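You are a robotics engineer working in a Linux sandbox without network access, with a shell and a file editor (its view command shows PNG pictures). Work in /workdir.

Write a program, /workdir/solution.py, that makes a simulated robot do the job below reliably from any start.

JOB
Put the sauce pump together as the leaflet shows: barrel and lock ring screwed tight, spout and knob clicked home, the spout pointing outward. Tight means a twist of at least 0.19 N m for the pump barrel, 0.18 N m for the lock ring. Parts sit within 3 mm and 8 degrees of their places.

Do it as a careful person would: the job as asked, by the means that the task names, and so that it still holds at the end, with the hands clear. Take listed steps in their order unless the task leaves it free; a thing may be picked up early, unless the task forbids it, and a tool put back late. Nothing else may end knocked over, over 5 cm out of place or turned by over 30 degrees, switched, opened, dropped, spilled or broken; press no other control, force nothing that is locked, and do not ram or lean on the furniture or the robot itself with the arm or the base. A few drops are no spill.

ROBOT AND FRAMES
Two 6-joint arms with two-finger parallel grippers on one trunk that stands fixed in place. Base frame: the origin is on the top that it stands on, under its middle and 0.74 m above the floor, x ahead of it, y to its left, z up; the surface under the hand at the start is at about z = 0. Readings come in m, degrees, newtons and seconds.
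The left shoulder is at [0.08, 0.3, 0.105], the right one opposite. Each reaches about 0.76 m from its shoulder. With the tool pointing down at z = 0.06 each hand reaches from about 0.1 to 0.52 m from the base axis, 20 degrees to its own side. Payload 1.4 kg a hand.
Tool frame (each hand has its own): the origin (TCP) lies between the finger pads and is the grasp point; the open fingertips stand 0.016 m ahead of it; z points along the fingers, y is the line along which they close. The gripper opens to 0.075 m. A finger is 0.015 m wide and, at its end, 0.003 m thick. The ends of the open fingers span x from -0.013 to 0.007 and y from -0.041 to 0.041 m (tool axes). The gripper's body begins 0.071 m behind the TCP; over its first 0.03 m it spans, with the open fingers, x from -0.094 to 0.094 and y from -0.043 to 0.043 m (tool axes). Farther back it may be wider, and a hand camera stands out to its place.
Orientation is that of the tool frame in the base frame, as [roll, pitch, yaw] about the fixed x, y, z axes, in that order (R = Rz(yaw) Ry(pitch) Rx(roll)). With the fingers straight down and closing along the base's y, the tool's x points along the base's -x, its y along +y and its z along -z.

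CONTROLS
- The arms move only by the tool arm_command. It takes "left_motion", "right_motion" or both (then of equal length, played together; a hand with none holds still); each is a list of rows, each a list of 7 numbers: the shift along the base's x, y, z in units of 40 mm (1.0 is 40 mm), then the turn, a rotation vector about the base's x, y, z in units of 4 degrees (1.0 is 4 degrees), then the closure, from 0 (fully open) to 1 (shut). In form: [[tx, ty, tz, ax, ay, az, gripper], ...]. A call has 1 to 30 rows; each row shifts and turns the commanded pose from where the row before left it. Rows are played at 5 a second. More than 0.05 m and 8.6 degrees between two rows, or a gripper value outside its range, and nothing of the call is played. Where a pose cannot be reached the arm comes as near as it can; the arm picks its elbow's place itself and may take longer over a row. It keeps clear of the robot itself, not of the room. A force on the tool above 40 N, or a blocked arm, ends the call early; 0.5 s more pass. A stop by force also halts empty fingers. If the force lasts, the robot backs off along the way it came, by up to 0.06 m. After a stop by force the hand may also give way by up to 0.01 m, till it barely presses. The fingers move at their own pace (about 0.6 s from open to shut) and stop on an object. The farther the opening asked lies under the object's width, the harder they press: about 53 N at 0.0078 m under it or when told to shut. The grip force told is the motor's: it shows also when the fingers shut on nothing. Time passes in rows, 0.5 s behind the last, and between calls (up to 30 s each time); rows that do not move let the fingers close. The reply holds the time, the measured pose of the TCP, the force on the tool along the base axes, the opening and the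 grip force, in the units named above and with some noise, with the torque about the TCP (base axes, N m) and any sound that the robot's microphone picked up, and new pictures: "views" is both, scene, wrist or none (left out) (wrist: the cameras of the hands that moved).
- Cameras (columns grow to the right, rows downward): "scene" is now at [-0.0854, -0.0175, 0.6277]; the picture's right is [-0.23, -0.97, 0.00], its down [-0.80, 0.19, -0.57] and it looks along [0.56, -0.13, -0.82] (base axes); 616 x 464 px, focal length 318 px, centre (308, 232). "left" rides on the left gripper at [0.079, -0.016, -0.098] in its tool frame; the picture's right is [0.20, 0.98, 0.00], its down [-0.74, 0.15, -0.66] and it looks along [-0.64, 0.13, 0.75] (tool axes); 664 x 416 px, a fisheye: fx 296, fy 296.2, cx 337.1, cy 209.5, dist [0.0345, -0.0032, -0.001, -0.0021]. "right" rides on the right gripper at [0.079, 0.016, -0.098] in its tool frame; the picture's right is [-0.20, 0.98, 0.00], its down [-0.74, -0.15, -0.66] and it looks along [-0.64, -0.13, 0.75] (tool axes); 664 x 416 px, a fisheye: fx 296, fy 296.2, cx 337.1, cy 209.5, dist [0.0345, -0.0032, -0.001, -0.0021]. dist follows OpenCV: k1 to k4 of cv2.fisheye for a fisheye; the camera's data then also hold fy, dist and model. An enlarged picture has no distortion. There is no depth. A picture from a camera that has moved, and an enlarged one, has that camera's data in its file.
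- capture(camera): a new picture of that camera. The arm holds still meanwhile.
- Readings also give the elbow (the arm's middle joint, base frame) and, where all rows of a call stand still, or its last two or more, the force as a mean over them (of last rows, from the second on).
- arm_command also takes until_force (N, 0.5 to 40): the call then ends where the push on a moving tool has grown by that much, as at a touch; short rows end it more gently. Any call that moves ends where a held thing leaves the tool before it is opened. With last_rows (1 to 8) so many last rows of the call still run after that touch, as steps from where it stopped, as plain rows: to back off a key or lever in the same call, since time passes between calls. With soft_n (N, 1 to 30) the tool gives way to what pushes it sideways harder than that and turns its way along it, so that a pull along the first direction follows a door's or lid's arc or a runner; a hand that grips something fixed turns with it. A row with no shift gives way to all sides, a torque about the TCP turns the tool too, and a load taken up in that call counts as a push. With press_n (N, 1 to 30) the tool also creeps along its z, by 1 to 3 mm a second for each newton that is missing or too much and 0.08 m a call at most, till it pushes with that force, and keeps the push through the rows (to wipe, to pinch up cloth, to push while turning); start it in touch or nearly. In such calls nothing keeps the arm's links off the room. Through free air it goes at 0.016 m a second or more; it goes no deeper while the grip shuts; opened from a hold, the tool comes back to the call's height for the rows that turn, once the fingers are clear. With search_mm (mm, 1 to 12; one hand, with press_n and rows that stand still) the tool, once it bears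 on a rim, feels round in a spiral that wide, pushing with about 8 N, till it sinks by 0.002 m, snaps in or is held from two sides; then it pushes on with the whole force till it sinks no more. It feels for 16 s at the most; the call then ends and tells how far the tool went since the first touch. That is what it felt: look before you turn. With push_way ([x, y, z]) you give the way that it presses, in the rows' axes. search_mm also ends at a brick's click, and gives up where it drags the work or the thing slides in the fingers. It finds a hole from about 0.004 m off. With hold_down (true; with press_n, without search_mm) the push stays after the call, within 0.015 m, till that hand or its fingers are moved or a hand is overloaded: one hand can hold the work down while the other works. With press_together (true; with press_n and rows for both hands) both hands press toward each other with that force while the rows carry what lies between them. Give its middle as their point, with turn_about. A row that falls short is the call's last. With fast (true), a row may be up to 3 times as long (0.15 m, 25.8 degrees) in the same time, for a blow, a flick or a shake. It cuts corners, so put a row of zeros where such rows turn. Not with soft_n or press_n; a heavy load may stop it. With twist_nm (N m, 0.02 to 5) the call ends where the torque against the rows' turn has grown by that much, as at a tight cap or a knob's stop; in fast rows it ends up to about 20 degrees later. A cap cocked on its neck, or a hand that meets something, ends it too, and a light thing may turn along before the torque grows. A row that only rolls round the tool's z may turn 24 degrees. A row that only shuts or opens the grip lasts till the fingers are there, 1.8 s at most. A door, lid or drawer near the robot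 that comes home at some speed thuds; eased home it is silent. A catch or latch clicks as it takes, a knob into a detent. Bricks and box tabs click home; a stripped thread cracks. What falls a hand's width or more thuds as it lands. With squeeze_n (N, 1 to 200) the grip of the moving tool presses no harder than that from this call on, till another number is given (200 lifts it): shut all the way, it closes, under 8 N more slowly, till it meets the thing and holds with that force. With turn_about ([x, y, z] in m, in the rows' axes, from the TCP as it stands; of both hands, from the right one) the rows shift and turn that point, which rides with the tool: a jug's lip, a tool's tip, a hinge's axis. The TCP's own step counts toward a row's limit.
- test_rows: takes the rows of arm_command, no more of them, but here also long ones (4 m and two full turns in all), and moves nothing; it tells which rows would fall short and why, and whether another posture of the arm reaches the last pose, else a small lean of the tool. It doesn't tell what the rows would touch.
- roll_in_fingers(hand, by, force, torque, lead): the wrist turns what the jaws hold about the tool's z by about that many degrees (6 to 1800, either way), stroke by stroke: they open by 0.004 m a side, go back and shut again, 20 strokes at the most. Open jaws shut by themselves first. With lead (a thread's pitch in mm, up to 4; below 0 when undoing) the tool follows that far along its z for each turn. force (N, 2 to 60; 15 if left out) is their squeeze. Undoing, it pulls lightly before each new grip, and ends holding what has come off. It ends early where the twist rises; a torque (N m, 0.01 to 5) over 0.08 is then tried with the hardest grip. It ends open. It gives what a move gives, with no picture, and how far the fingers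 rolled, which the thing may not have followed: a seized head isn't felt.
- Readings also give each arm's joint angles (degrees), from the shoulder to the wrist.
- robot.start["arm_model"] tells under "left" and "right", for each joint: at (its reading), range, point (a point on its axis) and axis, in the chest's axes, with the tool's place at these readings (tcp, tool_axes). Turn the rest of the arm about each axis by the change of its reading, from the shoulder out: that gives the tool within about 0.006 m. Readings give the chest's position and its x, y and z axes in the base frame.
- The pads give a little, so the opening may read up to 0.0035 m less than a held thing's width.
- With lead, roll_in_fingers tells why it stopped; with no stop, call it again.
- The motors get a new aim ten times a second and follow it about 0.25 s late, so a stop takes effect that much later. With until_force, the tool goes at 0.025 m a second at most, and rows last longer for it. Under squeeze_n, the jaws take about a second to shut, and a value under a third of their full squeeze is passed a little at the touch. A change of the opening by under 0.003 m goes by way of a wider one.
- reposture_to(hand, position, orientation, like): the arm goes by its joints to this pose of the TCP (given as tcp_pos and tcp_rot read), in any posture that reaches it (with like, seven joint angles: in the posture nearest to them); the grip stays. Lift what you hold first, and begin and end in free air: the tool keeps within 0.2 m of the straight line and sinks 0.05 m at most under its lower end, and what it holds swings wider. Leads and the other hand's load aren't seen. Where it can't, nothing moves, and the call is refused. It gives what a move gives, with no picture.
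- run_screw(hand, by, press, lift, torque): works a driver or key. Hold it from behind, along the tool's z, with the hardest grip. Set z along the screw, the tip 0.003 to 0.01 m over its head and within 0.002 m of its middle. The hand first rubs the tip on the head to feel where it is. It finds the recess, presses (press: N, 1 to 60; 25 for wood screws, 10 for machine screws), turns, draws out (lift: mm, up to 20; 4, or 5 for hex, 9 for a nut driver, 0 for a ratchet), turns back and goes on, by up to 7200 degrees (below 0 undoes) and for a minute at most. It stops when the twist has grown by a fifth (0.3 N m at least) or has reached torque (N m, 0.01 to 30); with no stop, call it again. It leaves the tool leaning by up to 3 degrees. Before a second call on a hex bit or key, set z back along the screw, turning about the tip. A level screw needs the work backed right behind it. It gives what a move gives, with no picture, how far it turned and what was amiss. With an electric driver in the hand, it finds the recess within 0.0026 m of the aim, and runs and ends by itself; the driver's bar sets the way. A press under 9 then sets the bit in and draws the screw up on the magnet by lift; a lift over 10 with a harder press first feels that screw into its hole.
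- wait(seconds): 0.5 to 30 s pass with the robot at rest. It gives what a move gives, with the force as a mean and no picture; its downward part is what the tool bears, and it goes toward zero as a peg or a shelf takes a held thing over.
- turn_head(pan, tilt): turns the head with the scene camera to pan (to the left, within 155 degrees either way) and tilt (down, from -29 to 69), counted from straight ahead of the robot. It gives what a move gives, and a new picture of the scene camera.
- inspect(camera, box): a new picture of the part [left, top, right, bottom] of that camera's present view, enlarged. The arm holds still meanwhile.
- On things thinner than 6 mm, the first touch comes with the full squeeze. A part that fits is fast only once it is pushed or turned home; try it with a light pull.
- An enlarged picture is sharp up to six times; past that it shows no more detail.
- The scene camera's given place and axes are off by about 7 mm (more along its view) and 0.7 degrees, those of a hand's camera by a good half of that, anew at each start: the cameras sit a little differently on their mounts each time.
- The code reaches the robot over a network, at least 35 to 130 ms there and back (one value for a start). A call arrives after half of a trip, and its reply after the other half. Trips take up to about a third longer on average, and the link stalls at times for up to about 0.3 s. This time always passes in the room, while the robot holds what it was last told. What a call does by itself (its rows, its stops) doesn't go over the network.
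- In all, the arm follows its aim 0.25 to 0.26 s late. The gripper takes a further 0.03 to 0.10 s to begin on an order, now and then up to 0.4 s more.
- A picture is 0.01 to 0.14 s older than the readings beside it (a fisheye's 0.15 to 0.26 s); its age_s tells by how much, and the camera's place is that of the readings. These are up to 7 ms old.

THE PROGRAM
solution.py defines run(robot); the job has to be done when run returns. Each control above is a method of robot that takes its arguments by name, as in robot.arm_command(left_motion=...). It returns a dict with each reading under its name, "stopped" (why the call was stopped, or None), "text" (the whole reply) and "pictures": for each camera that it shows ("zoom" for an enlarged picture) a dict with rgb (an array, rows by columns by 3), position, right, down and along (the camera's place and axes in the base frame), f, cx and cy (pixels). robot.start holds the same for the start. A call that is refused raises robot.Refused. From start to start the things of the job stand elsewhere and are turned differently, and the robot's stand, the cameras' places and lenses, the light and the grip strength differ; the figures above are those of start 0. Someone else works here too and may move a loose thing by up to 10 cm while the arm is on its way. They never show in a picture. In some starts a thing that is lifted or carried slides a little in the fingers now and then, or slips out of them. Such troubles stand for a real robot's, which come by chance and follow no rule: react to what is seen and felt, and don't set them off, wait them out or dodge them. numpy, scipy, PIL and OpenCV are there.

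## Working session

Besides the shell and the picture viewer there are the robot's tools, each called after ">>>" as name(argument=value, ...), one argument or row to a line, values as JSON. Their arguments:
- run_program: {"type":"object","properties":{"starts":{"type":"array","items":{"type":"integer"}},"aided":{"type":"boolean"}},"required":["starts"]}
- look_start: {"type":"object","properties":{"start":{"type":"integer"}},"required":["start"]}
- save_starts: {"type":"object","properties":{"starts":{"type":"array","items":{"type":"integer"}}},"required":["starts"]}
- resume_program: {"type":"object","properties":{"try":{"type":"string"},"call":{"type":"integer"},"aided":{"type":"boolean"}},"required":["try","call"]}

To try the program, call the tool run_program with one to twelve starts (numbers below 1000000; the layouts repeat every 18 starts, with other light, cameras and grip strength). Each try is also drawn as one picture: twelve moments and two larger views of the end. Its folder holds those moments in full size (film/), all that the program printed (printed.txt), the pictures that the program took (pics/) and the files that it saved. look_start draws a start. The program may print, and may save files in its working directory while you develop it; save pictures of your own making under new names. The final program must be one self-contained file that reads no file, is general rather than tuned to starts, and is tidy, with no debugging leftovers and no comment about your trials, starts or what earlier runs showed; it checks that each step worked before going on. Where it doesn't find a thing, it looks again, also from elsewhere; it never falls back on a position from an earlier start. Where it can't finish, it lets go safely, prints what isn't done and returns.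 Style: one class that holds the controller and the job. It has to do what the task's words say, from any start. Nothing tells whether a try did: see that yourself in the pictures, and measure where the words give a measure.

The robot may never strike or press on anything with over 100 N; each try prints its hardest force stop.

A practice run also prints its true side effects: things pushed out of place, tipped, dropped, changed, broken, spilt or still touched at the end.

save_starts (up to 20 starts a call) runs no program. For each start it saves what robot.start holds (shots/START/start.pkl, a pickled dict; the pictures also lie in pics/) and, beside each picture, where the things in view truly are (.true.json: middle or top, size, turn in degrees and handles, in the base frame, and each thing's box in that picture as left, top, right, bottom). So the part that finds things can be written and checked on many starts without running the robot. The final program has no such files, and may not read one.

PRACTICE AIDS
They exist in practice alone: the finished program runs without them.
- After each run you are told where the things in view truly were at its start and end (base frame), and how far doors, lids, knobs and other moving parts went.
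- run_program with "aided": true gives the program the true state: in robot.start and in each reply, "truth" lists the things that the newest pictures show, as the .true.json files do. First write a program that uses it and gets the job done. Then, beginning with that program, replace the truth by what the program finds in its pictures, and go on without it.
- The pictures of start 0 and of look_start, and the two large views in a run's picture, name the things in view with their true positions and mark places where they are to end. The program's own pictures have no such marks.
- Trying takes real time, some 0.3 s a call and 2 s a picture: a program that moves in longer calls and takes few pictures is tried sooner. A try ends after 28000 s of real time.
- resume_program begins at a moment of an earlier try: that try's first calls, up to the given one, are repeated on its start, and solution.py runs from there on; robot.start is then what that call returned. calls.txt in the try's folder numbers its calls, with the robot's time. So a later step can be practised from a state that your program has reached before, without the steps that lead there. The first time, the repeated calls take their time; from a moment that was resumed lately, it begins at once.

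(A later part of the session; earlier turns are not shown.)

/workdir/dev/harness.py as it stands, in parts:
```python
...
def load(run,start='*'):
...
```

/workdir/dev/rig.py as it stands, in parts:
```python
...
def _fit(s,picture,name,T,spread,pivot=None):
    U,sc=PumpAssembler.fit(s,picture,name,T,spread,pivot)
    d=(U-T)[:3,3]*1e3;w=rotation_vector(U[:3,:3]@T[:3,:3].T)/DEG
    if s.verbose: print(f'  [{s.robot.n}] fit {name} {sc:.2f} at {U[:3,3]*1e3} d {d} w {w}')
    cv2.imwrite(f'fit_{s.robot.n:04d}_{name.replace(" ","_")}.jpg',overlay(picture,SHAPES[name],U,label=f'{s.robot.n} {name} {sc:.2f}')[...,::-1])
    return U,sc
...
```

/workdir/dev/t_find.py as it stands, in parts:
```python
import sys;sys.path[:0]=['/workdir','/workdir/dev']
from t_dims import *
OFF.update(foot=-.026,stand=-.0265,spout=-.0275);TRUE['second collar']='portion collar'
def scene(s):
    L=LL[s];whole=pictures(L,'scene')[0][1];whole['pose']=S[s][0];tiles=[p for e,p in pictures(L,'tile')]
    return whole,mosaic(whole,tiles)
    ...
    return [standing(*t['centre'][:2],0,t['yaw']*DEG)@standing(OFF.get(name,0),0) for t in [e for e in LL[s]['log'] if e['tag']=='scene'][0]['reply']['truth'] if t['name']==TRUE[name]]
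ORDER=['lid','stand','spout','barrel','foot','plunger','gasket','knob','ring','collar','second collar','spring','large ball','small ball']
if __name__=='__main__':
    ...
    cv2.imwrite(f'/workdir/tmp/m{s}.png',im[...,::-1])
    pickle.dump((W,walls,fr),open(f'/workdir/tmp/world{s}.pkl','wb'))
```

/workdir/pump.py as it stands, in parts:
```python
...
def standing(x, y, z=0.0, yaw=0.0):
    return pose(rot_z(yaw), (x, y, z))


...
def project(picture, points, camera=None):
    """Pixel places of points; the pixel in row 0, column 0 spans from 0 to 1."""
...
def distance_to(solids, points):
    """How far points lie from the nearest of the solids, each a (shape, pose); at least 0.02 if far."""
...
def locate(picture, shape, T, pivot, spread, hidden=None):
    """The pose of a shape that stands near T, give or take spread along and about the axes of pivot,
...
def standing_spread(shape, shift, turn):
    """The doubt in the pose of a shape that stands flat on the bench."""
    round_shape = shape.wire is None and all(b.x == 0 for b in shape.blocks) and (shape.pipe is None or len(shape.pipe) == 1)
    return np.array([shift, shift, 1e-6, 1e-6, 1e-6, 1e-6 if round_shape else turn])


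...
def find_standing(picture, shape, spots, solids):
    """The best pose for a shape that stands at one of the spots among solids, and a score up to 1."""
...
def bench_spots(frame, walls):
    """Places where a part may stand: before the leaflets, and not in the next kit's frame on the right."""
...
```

View /workdir/tmp/a.png

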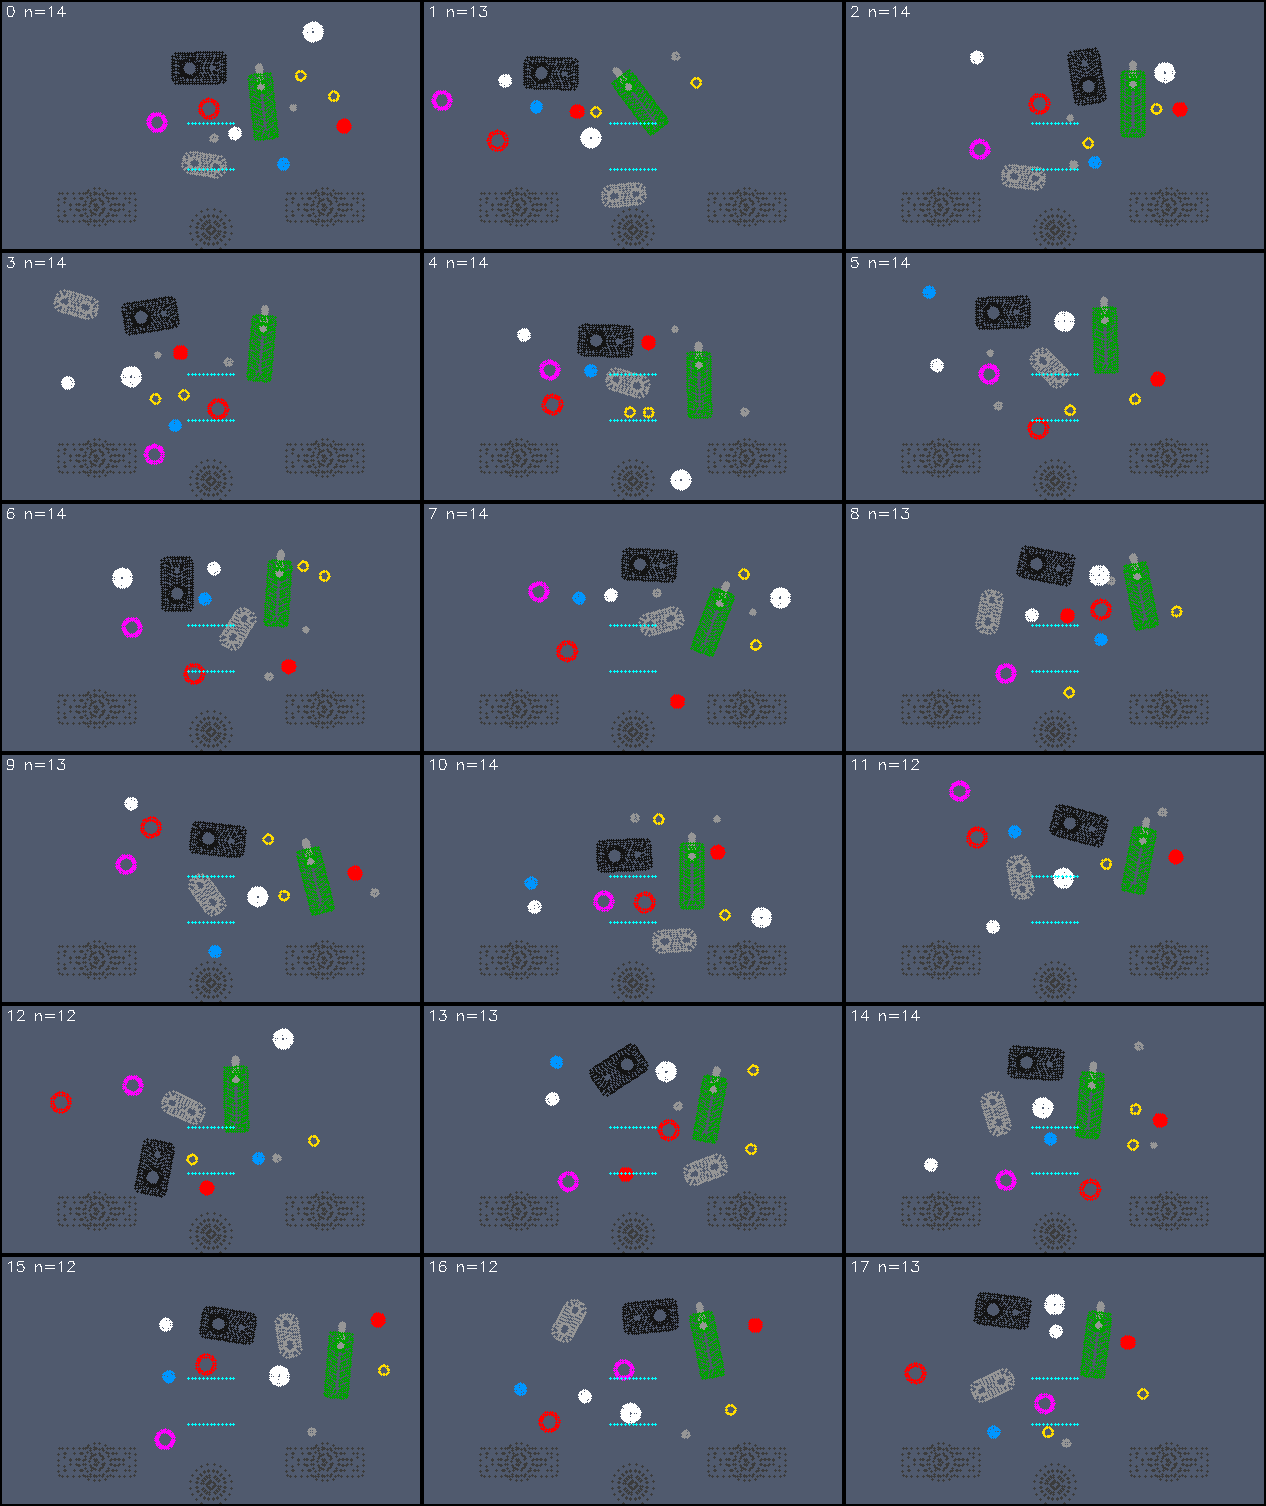

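```bash
cd /workdir && cat > dev/t_false.py <<'E'
import sys;sys.path[:0]=['/workdir','/workdir/dev']
from t_find import *
for s in map(int,sys.argv[1:]):
    w,p=scene(s);W,walls,fr=pickle.load(open(f'/workdir/tmp/world{s}.pkl','rb'));spots=bench_spots(fr,walls)
    if s==5: W['small ball']=standing(.336,.17)
    out=[]
    for k,name in enumerate(ORDER):
        if name in('spout','second collar'):continue
        solids=[(SHAPES[n],T) for n,T in W.items()]
        T,sc=find_standing(p,SHAPES[name],spots,solids)
        early=[(SHAPES[n],W[n]) for n in ORDER[:k+1+(name=='collar')]]
        T2,sc2=find_standing(p,SHAPES[name],spots,early)
        T3,sc3=locate(p,SHAPES[name],W[name],W[name],standing_spread(SHAPES[name],MM,25*DEG if name=='spring' else DEG),lambda q:distance_to([(SHAPES[n],T) for n,T in W.items() if n!=name],q))
        out.append(f'{name[:6]} {sc3:.2f}|{sc:.2f}/{sc2:.2f}'.replace('0.','.'))
    print(s,' '.join(out),flush=True)
E
(python3 dev/t_false.py 1 2 3 4 5 6 > tmp/f1.txt 2>&1 & python3 dev/t_false.py 7 8 9 10 11 12 > tmp/f2.txt 2>&1; wait); cat tmp/f1.txt tmp/f2.txt
```

```text
1 lid .88|.38/.35 stand .84|.00/.00 barrel .61|.33/.33 foot .73|.34/.20 plunge .79|.23/.23 gasket .93|.51/.51 knob .78|.61/.61 ring .52|.44/.44 collar .89|.26/.26 spring .44|.36/.36 large  .52|.14/.14 small  .60|.22/.22
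2 lid .90|.46/.46 stand .84|.00/.00 barrel .63|.29/.29 foot .69|.34/.23 plunge .77|.23/.23 gasket .93|.47/.47 knob .74|.61/.61 ring .56|.43/.43 collar .88|.31/.31 spring .47|.35/.35 large  .64|.14/.14 small  .71|.45/.45
3 lid .88|.42/.37 stand .83|.00/.00 barrel .67|.33/.33 foot .70|.35/.32 plunge .75|.17/.17 gasket .92|.54/.54 knob .76|.60/.60 ring .53|.45/.45 collar .89|.27/.27 spring .52|.35/.35 large  .43|.16/.16 small  .65|.48/.48
4 lid .87|.15/.43 stand .83|.00/.00 barrel .65|.30/.33 foot .65|.19/.27 plunge .80|.16/.18 gasket .94|.00/.30 knob .77|.00/.00 ring .54|.19/.24 collar .88|.31/.31 spring .44|.18/.18 large  .50|.19/.19 small  .62|.55/.55
5 lid .86|.43/.41 stand .84|.06/.08 barrel .63|.37/.35 foot .61|.36/.27 plunge .73|.24/.24 gasket .95|.56/.56 knob .75|.60/.60 ring .60|.45/.45 collar .92|.27/.27 spring .37|.36/.36 large  .67|.18/.18 small  .00|.27/.27
6 lid .89|.18/.34 stand .84|.26/.26 barrel .67|.33/.35 foot .68|.31/.31 plunge .72|.22/.22 gasket .94|.00/.33 knob .78|.65/.65 ring .57|.47/.47 collar .86|.31/.31 spring .40|.35/.35 large  .79|.18/.18 small  .52|.19/.19
7 lid .91|.41/.39 stand .75|.08/.08 barrel .73|.33/.33 foot .62|.34/.18 plunge .78|.24/.24 gasket .91|.52/.52 knob .84|.63/.63 ring .55|.46/.46 collar .85|.33/.33 spring .45|.37/.37 large  .55|.15/.15 small  .45|.37/.37
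8 lid .89|.08/.37 stand .86|.08/.10 barrel .72|.31/.31 foot .57|.19/.26 plunge .74|.23/.23 gasket .94|.00/.26 knob .78|.00/.00 ring .59|.47/.47 collar .93|.31/.31 spring .47|.28/.28 large  .49|.20/.20 small  .68|.22/.22
9 lid .86|.40/.39 stand .83|.00/.00 barrel .68|.31/.31 foot .64|.32/.24 plunge .74|.22/.22 gasket .92|.51/.51 knob .73|.61/.61 ring .54|.43/.43 collar .90|.31/.31 spring .50|.36/.36 large  .76|.21/.21 small  .54|.40/.40
10 lid .88|.44/.44 stand .82|.00/.00 barrel .65|.33/.38 foot .72|.34/.27 plunge .68|.18/.18 gasket .93|.54/.54 knob .75|.65/.65 ring .54|.48/.48 collar .86|.29/.29 spring .45|.38/.38 large  .41|.23/.23 small  .66|.32/.32
11 lid .88|.42/.42 stand .80|.00/.00 barrel .70|.32/.32 foot .70|.33/.19 plunge .72|.20/.20 gasket .94|.52/.52 knob .74|.61/.61 ring .56|.43/.43 collar .88|.31/.31 spring .43|.35/.35 large  .77|.22/.22 small  .66|.22/.22
12 lid .91|.44/.43 stand .82|.08/.08 barrel .70|.34/.34 foot .66|.42/.20 plunge .68|.16/.16 gasket .94|.52/.52 knob .83|.64/.64 ring .58|.46/.46 collar .87|.29/.29 spring .50|.35/.35 large  .75|.22/.22 small  .78|.23/.23
```

```bash
cd /workdir && cat > dev/t_false2.py <<'E'
import sys;sys.path[:0]=['/workdir','/workdir/dev']
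from t_find import *
rows=[]
for s in (2,3,4,10):
    w,p=scene(s);W,walls,fr=pickle.load(open(f'/workdir/tmp/world{s}.pkl','rb'));spots=bench_spots(fr,walls)
    ims=[]
    for name in ('knob','ring','spring','small ball','gasket','lid'):
        solids=[(SHAPES[n],T) for n,T in W.items()]
        T,sc=find_standing(p,SHAPES[name],spots,solids)
        if T is None: ims.append(np.zeros((200,200,3),np.uint8));continue
        u=project(p,T[:3,3]).astype(int);im=cv2.getRectSubPix(p['rgb'],(130,130),(float(u[0]),float(u[1]-10)));im=cv2.resize(im,(200,200)).clip(0,255).astype(np.uint8)[...,::-1].copy()
        cv2.putText(im,f'{name} {sc:.2f}',(2,14),0,.5,(255,255,0),1);cv2.putText(im,f'{T[0,3]:.2f} {T[1,3]:.2f}',(2,194),0,.5,(255,255,0),1);ims.append(im)
    rows.append(np.hstack(ims))
cv2.imwrite('/workdir/tmp/a.png',np.vstack(rows))
E
python3 dev/t_false2.py
```

```text
(no output)
```

View /workdir/tmp/a.png

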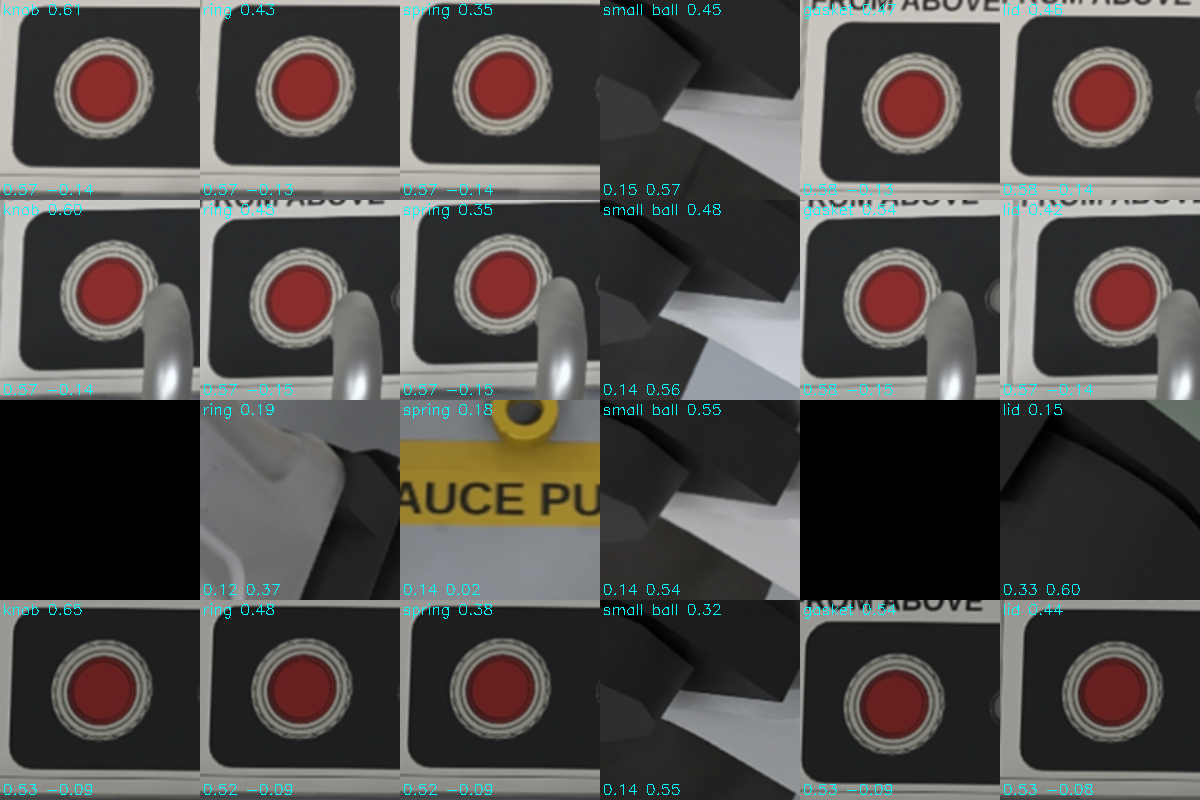

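```bash
cd /workdir && ls && wc -l src/*.py && cat build.sh && cat src/10_geometry.py src/20_calibration.py
```

```text
__pycache__
build.sh
dev
pics
pump.py
runs
shots
solution.py
src
start0
tmp
tools.py
  215 src/10_geometry.py
  195 src/20_calibration.py
  189 src/30_shapes.py
   31 src/35_parts.py
  277 src/40_vision.py
  182 src/50_planning.py
  173 src/60_controller.py
  139 src/70_handling.py
  108 src/80_fitting.py
 1509 total
#!/bin/sh
cd /workdir; cat src/*.py > pump.py
"""Puts the sauce pump together.

The program first calibrates the scene camera and both arms on the tape frame of the bench. It
finds the parts by fitting their known shapes to the edges in enlarged pictures, and it measures
every part again in the hand before it fits it. Lengths are in m, angles in radians unless named.
"""
from collections import namedtuple
from itertools import product

import cv2
import numpy as np
from scipy.ndimage import label, maximum, median_filter
from scipy.optimize import least_squares
from scipy.spatial import cKDTree
from scipy.spatial.transform import Rotation
from scipy.stats import siegelslopes

MM = 0.001
DEG = np.pi / 180
UP = np.array([0.0, 0.0, 1.0])


# ---------------------------------------------------------------- poses

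def rot_x(a):
    return np.array([[1, 0, 0], [0, np.cos(a), -np.sin(a)], [0, np.sin(a), np.cos(a)]])


def rot_y(a):
    return np.array([[np.cos(a), 0, np.sin(a)], [0, 1, 0], [-np.sin(a), 0, np.cos(a)]])


def rot_z(a):
    return np.array([[np.cos(a), -np.sin(a), 0], [np.sin(a), np.cos(a), 0], [0, 0, 1]])


def rotation(vector):
    return Rotation.from_rotvec(vector).as_matrix()


def rotation_vector(R):
    return Rotation.from_matrix(R).as_rotvec()


def pose(R=np.eye(3), p=(0, 0, 0)):
    T = np.eye(4)
    T[:3, :3], T[:3, 3] = R, p
    return T


def inverse(T):
    return pose(T[:3, :3].T, -T[:3, :3].T @ T[:3, 3])


def apply(T, points):
    return np.asarray(points) @ T[:3, :3].T + T[:3, 3]


def nudge(x):
    """The pose of a shift x[:3] and a rotation vector x[3:]."""
    return pose(rotation(x[3:6]), x[:3])


def shifted(T, shift):
    return pose(T[:3, :3], T[:3, 3] + shift)


def standing(x, y, z=0.0, yaw=0.0):
    return pose(rot_z(yaw), (x, y, z))


def heading(T):
    return np.arctan2(T[1, 0], T[0, 0])


def lean(T):
    return np.arccos(np.clip(T[2, 2], -1, 1))


def wrapped(angle):
    return (angle + np.pi) % (2 * np.pi) - np.pi


def norm(v):
    return np.linalg.norm(v, axis=-1)


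def unit(v):
    return v / (norm(v)[..., None] + 1e-12)


def tool_axes(yaw, tilt=0.0):
    """Fingers down, the camera looking toward yaw, the fingers leaning that way by tilt."""
    return rot_z(yaw) @ rot_y(-tilt) @ np.diag([-1.0, 1.0, -1.0])


# ---------------------------------------------------------------- arms

SIDE, OTHER = {"left": 1, "right": -1}, {"left": "right", "right": "left"}
UPPER_ARM, FOREARM, WRIST_LINK = 0.264, np.array([-0.06, 0.0, 0.245]), 0.074
WRIST = np.array([-0.044, 0.0, -0.1663])
JOINT_LOW = np.array([-140, -85, 22, -88, -88, -118]) * DEG
JOINT_HIGH = np.array([140, 115, 165, 88, 88, 118]) * DEG
FULL_OPENING = 0.075


def shoulder(hand):
    return np.array([0.06, 0.3 * SIDE[hand], 0.105])


def link_frames(hand, q):
    """The frames of the six joints and of the tool."""
    steps = ((rot_z(q[0]), shoulder(hand)), (rot_y(q[1]), (0.02, 0, 0)), (rot_y(q[2]), (0, 0, UPPER_ARM)),
             (rot_y(q[3]), FOREARM), (rot_x(q[4]), (0, 0, WRIST_LINK)), (rot_z(q[5]), (0, 0, 0)),
             (np.eye(3), -WRIST))
    frames = [np.eye(4)]
    for R, p in steps:
        frames.append(frames[-1] @ pose(R, p))
    return frames[1:]


def joint_angles(hand, T):
    """The elbow-up joint angles for a tool pose; a pose out of range gives a stretched arm."""
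    wrist = apply(T, WRIST) - shoulder(hand)
    swing = np.arctan2(wrist[1], wrist[0])
    R = rot_z(-swing) @ T[:3, :3]
    bend = -np.arcsin(np.clip(R[1, 2], -1, 1))
    pitch = np.arctan2(R[0, 2], R[2, 2]) % (2 * np.pi)
    roll = heading(rot_x(-bend) @ rot_y(-pitch) @ R)
    out = np.hypot(wrist[0], wrist[1]) - 0.02 - WRIST_LINK * np.sin(pitch)
    up = wrist[2] - WRIST_LINK * np.cos(pitch)
    fore = norm(FOREARM)
    fold = np.arccos(np.clip((out ** 2 + up ** 2 - UPPER_ARM ** 2 - fore ** 2) / (2 * UPPER_ARM * fore), -1, 1))
    lift = np.arctan2(out, up) - np.arctan2(fore * np.sin(fold), UPPER_ARM + fore * np.cos(fold))
    elbow = fold + np.arctan2(-FOREARM[0], FOREARM[2])
    return np.array([swing, lift, elbow, pitch - lift - elbow, bend, roll])


def gravity_load(hand, q):
    """Roughly the torque of the arm's own weight on each joint."""
    frames = link_frames(hand, q)
    at = [F[:3, 3] for F in frames]
    masses = ((1, (at[1] + at[2]) / 2, 1.2), (2, (at[2] + at[3]) / 2, 1.0), (3, at[4], 0.45),
              (5, apply(frames[5], (0.01, 0, 0.07)), 1.0))
    load = np.zeros(6)
    for joint, axis in enumerate((2, 1, 1, 1, 0, 2)):
        arm = sum(mass * (centre - at[joint]) for link, centre, mass in masses if link >= joint)
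        load[joint] = 9.8 * (arm[0] * frames[joint][1, axis] - arm[1] * frames[joint][0, axis])
    return load


def nominal_mount(hand):
    """The hand camera's pose in the tool frame, as drawn."""
    s = SIDE[hand]
    axes = np.array([[0.203 * s, 0.979, 0.0], [-0.737, 0.153 * s, -0.658], [-0.644, 0.133 * s, 0.753]]).T
    return pose(Rotation.from_matrix(axes).as_matrix(), (0.0787, -0.0163 * s, -0.0976))


# ---------------------------------------------------------------- pictures

def project(picture, points, camera=None):
    """Pixel places of points; the pixel in row 0, column 0 spans from 0 to 1."""
    camera = picture["pose"] if camera is None else camera
    c = (np.asarray(points) - camera[:3, 3]) @ camera[:3, :3]
    if "dist" in picture:
        off = np.hypot(c[..., 0], c[..., 1]) + 1e-12
        angle = np.arctan2(off, c[..., 2])
        scale = angle * np.polyval([*picture["dist"][::-1], 1], angle ** 2) / off
    else:
        scale = 1 / np.maximum(c[..., 2], 1e-6)
    focal = (picture["f"], picture.get("fy", picture["f"]))
    return c[..., :2] * scale[..., None] * focal + (picture["cx"], picture["cy"])


def sight_lines(picture, pixels):
    """Unit rays through pixels, in the camera's frame."""
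    xy = (np.asarray(pixels, float) - (picture["cx"], picture["cy"])) / (picture["f"], picture.get("fy", picture["f"]))
    if "dist" not in picture:
        return unit(np.concatenate([xy, np.ones_like(xy[..., :1])], -1))
    off = angle = norm(xy)[..., None] + 1e-12
    for _ in range(8):
        angle = off / np.polyval([*picture["dist"][::-1], 1], angle ** 2)
    return np.concatenate([xy / off * np.sin(angle), np.cos(angle)], -1)


def on_plane(picture, pixels, z=0.0):
    camera = picture["pose"]
    rays = sight_lines(picture, pixels) @ camera[:3, :3].T
    return camera[:3, 3] + rays * ((z - camera[2, 3]) / rays[..., 2:])


def sample(image, pixels):
    """A float image's values at pixel places of any shape; NaN outside it."""
    flat = np.clip(pixels.reshape(-1, 2) - 0.5, -10, 5000).astype(np.float32)
    block = np.vstack([flat, np.zeros((1000 - len(flat) % 1000, 2), np.float32)]).reshape(-1, 1000, 2)
    values = cv2.remap(image, block, None, cv2.INTER_LINEAR, borderValue=(np.nan,) * 4)
    return values.reshape(-1, *image.shape[2:])[:len(flat)].reshape(pixels.shape[:-1] + image.shape[2:])


def blurred(image, sigma):
    return cv2.GaussianBlur(image, (0, 0), sigma)


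def yellowness(rgb):
    return (np.minimum(rgb[..., 0], 1.25 * rgb[..., 1]) - rgb[..., 2]) / (rgb.mean(-1) + 15)


def off_line(camera, points, tangents, rays):
    """The angle by which each ray of the camera misses its line."""
    across = unit(np.cross(points - camera[:3, 3], tangents))
    return (across * (rays @ camera[:3, :3].T)).sum(-1)


def robust_fit(residuals, start, scale=0.4):
    return least_squares(residuals, start, loss="soft_l1", f_scale=scale, x_scale=1e-3, max_nfev=25, ftol=1e-5)


# ---------------------------------------------------------------- landmarks and calibration

TAPE_SIZE, TAPE_WIDTH = np.array([0.268, 0.568]), 0.012
PLATE_HOLES = np.array([[x, s * y, 0.0] for s in (1, -1) for y in (0.21, 0.25) for x in (0.04, 0.08)])


def tape_line(frame):
    """Points and tangents on the middle of the tape frame (x, y, yaw, depth, width)."""
    points, tangents = [], []
    for along, count in ((0, 20), (1, 40)):
        for side in (-1, 1):
            p = np.zeros((count, 3))
            p[:, along] = np.linspace(-1, 1, count) * (frame[3 + along] / 2 - 0.015)
            p[:, 1 - along] = side * frame[4 - along] / 2
            points.append(p)
            tangents.append(np.tile(np.eye(3)[along], (count, 1)))
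    place = standing(frame[0], frame[1], 0, frame[2])
    return apply(place, np.vstack(points)), np.vstack(tangents) @ place[:3, :3].T


def yellow_map(picture, sigma):
    return blurred(np.clip(yellowness(picture["rgb"]) - 0.15, 0, 0.5), sigma)


def guess_tape(picture):
    """The tape frame, to a centimetre, from a whole scene picture."""
    yellow = yellow_map(picture, 1.5)
    shifts = np.array(list(product(np.arange(0.2, 0.5, 0.008), np.arange(-0.3, 0.3, 0.008), [0.0])))
    best = []
    for yaw in np.arange(-12, 13, 2) * DEG:
        points = tape_line([0, 0, yaw, *TAPE_SIZE])[0][::2]
        score = np.nansum(sample(yellow, project(picture, shifts[:, None] + points)), 1)
        best.append((score.max(), *shifts[score.argmax(), :2], yaw))
    return np.array([*max(best)[1:], *TAPE_SIZE])


def see_tape(picture, camera, frame, reach):
    """Indices into tape_line where the tape is plainly seen, and the rays to its middle there."""
    points, tangents = tape_line(frame)
    across, step = np.cross(tangents, UP), 0.4 * MM
    offsets = np.arange(-TAPE_WIDTH / 2 - reach, TAPE_WIDTH / 2 + reach, step)
    strips = sample(picture["rgb"], project(picture, points[:, None] + offsets[:, None] * across[:, None], camera))
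    found, middles = [], []
    for i in np.nonzero(np.isfinite(strips).all((1, 2)))[0]:
        yellow, grey = yellowness(strips[i]), strips[i].mean(-1)
        low, high = np.percentile(yellow, (15, 85))
        level = (low + high) / 2
        flanks = np.nonzero(np.diff(yellow > level))[0]
        if high - low < 0.4 or grey.min() < 0.55 * np.median(grey) or len(flanks) != 2 or yellow[0] > level:
            continue
        edges = offsets[flanks] + step * (level - yellow[flanks]) / (yellow[flanks + 1] - yellow[flanks])
        if abs(edges[1] - edges[0] - TAPE_WIDTH) < 3 * MM:
            found.append(i)
            middles.append(points[i] + edges.mean() * across[i])
    return np.array(found, int), unit(apply(inverse(camera), np.reshape(middles, (-1, 3))))


def see_plate_holes(tiles):
    """Rays to the holes in the arms' base plates, as (index into PLATE_HOLES, ray)."""
    found = []
    for tile in tiles:
        grey = tile["rgb"].mean(-1)
        bright = (grey > 1.45 * cv2.medianBlur(grey.astype(np.uint8), 31)).astype(np.uint8)
        _, _, stats, centres = cv2.connectedComponentsWithStats(bright)
        for (_, _, width, height, area), centre in zip(stats[1:], centres[1:] + 0.5):
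            spot = on_plane(tile, centre)
            size = 0.0056 * tile["f"] / ((spot - tile["pose"][:3, 3]) @ tile["pose"][:3, 2])
            round_hole = 0.7 < min(width, height) / size and max(width, height) / size < 1.5 and area > 0.5 * size ** 2
            if round_hole and norm(PLATE_HOLES - spot).min() < 0.04:
                found.append((spot, sight_lines(tile, centre)))
    matches = []
    for first in (0, 4) if found else ():
        misses = np.array([spot for spot, _ in found])[:, None] - PLATE_HOLES[first:first + 4]
        shift = max(misses.reshape(-1, 3), key=lambda s: (norm(misses - s) < 0.005).any(0).sum() - 60 * norm(s))
        fits = norm(misses - shift) < 0.005
        if fits.any(0).sum() >= 3:
            matches += [(first + hole, found[k][1]) for k, hole in zip(*np.nonzero(fits))]
    return matches


def calibrate_scene(whole, tiles):
    """The true pose of the scene camera and the tape frame, or None if the landmarks are missing."""
    holes = see_plate_holes(tiles)
    if len({hole for hole, _ in holes}) < 5:
        return None
    spots, hole_rays = PLATE_HOLES[[hole for hole, _ in holes]], np.array([ray for _, ray in holes])
    camera, frame = whole["pose"], guess_tape(whole)
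    x, seen, rays = np.r_[np.zeros(6), frame], [], []

    def residuals(x, with_holes):
        trial = camera @ nudge(x)
        points, tangents = tape_line(x[6:])
        hole_misses = np.cross(unit(apply(inverse(trial), spots)), hole_rays).ravel()
        return np.r_[1200 * off_line(trial, points[seen], tangents[seen], rays), 2400 * with_holes * hole_misses,
                     x[:3] / 0.02, x[3:6] / 0.04, (x[9:] - TAPE_SIZE) / 0.002]

    for reach, with_holes in ((0.016, 0), (0.012, 1), (0.008, 1)):
        views = [see_tape(tile, camera @ nudge(x), x[6:], reach) for tile in tiles]
        seen, rays = (np.concatenate(column) for column in zip(*views))
        if len(seen) < 30:
            return None
        x = robust_fit(lambda x: residuals(x, with_holes), x).x
    return camera @ nudge(x), x[6:]


# An arm's errors: its base (6), joint zeros (6), sag under load (6) and the camera's mount (6).
ERROR_SPREAD = np.repeat([0.012, 0.02, 0.04, 0.006, 0.004, 0.01], [3, 3, 6, 6, 3, 3])
Sighting = namedtuple("Sighting", "joints load points tangents rays")


def camera_pose(hand, errors, joints, load):
    """Where the hand camera truly is at these joint readings."""
    tool = link_frames(hand, joints + errors[6:12] + errors[12:18] * load)[-1]
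    return nudge(errors[:6]) @ tool @ nominal_mount(hand) @ nudge(errors[18:])


def aim_at_tape(picture, camera, frame, doubt):
    """The camera pose, turned by about doubt at most, from which the tape is seen as in the picture."""
    points, tangents = tape_line(frame)
    pivot = np.array([0.0, 0.0, 0.12])
    turns = np.array(list(product(np.linspace(-2, 2, 13) * doubt, repeat=3)))
    seen = np.einsum("kji,nj->kni", rotation(turns), apply(inverse(camera), points) - pivot) + pivot
    score = np.nansum(sample(yellow_map(picture, 3), project(picture, seen, np.eye(4))), 1)
    turn = turns[np.argmax(score - 0.5 * (norm(turns) / doubt) ** 2)]
    x = np.r_[pivot - rotation(turn) @ pivot, turn]
    for reach in (0.014, 0.014, 0.008):
        found, rays = see_tape(picture, camera @ nudge(x), frame, reach)
        if len(found) < 12:
            return None
        x = robust_fit(lambda x: np.r_[300 * off_line(camera @ nudge(x), points[found], tangents[found], rays),
                                       x[:3] / 0.02, x[3:] / 0.2], x).x
    return camera @ nudge(x)


def sight_tape(hand, picture, errors, frame, search=0.0):
    """What a hand picture shows of the tape, which is looked for up to the angle search from its expected place."""
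    load = gravity_load(hand, picture["joints"])
    camera = camera_pose(hand, errors, picture["joints"], load)
    camera = aim_at_tape(picture, camera, frame, search) if search else camera
    if camera is None:
        return None
    found, rays = see_tape(picture, camera, frame, 0.007)
    points, tangents = tape_line(frame)
    return Sighting(picture["joints"], load, points[found], tangents[found], rays)


def fit_arm(hand, sightings, errors):
    """The arm's errors that explain the sightings, and how many pixels are left unexplained."""
    def residuals(x):
        misses = [300 * off_line(camera_pose(hand, x, s.joints, s.load), s.points, s.tangents, s.rays) for s in sightings]
        return np.concatenate(misses + [0.6 * x / ERROR_SPREAD])

    fit = robust_fit(residuals, errors, 0.5)
    return fit.x, np.median(np.abs(fit.fun))


def calibrate_arm(hand, pictures, frame):
    """The arm's errors from hand pictures of the tape frame, or None if these do not agree."""
    errors, sightings = np.zeros(24), []
    for picture in pictures:
        sighting = sight_tape(hand, picture, errors, frame, (4 if len(sightings) < 4 else 1.5) * DEG)
        if sighting is not None:
            sightings.append(sighting)
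            errors = fit_arm(hand, sightings, errors)[0] if len(sightings) in (4, 8) else errors
    if len(sightings) < 6:
        return None
    errors = fit_arm(hand, sightings, errors)[0]
    sightings = [sight_tape(hand, picture, errors, frame) for picture in pictures]
    errors, left = fit_arm(hand, sightings, errors)
    return errors if left < 0.5 and sum(len(s.rays) > 15 for s in sightings) >= 6 else None


# The outline of a fingertip as the hand camera sees it, in mm from the middle of its inner face.
FINGER_OUTLINE = np.array([(-32.2, 0.9, -17.2), (-16.3, 0.3, 2.8), (-4.2, -0.1, 14), (6, -0.1, 14), (6, 2.8, 14),
                           (6, 7.6, -12.7), (6, 13.7, -27.2)]) * MM


def calibrate_mount(hand, errors, pictures):
    """The hand camera's pose in the frame of the fingers, from pictures taken with the jaws open."""
    steady = np.percentile([picture["rgb"] for picture in pictures], 85, axis=0).astype(np.float32)
    picture = dict(pictures[0], rgb=steady, pose=nominal_mount(hand) @ nudge(errors[18:]))
    along = np.linspace(0.15, 0.85, 8)[:, None, None]
    points = (FINGER_OUTLINE[:-1] + along * np.diff(FINGER_OUTLINE, axis=0)).reshape(-1, 3) + (0, FULL_OPENING / 2, 0)
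    tangents = np.tile(unit(np.diff(FINGER_OUTLINE, axis=0)), (len(along), 1))
    points, tangents = (np.vstack([v, v * (1, -1, 1)]) for v in (points, tangents))
    field = blurred(edge_field(np.minimum(steady, np.median(steady) * 0.7), 1.2), 1)
    shifts = np.array(list(product(np.arange(-4, 5), np.arange(-4, 5), np.arange(-16, 17)))) * MM
    scores = agreement(field, project(picture, points - shifts[:, None]), edge_normals(picture, points, tangents)[1])
    camera, shift = picture["pose"], shifts[scores.mean(1).argmax()]
    for reach in (1.2 * MM, 0.8 * MM):
        rays, weights = nearest_edges(dict(picture, pose=shifted(camera, shift)), points, tangents, reach)
        shift = robust_fit(lambda s: 300 * weights * off_line(shifted(camera, s), points, tangents, rays), shift).x
    return shifted(camera, shift)
```

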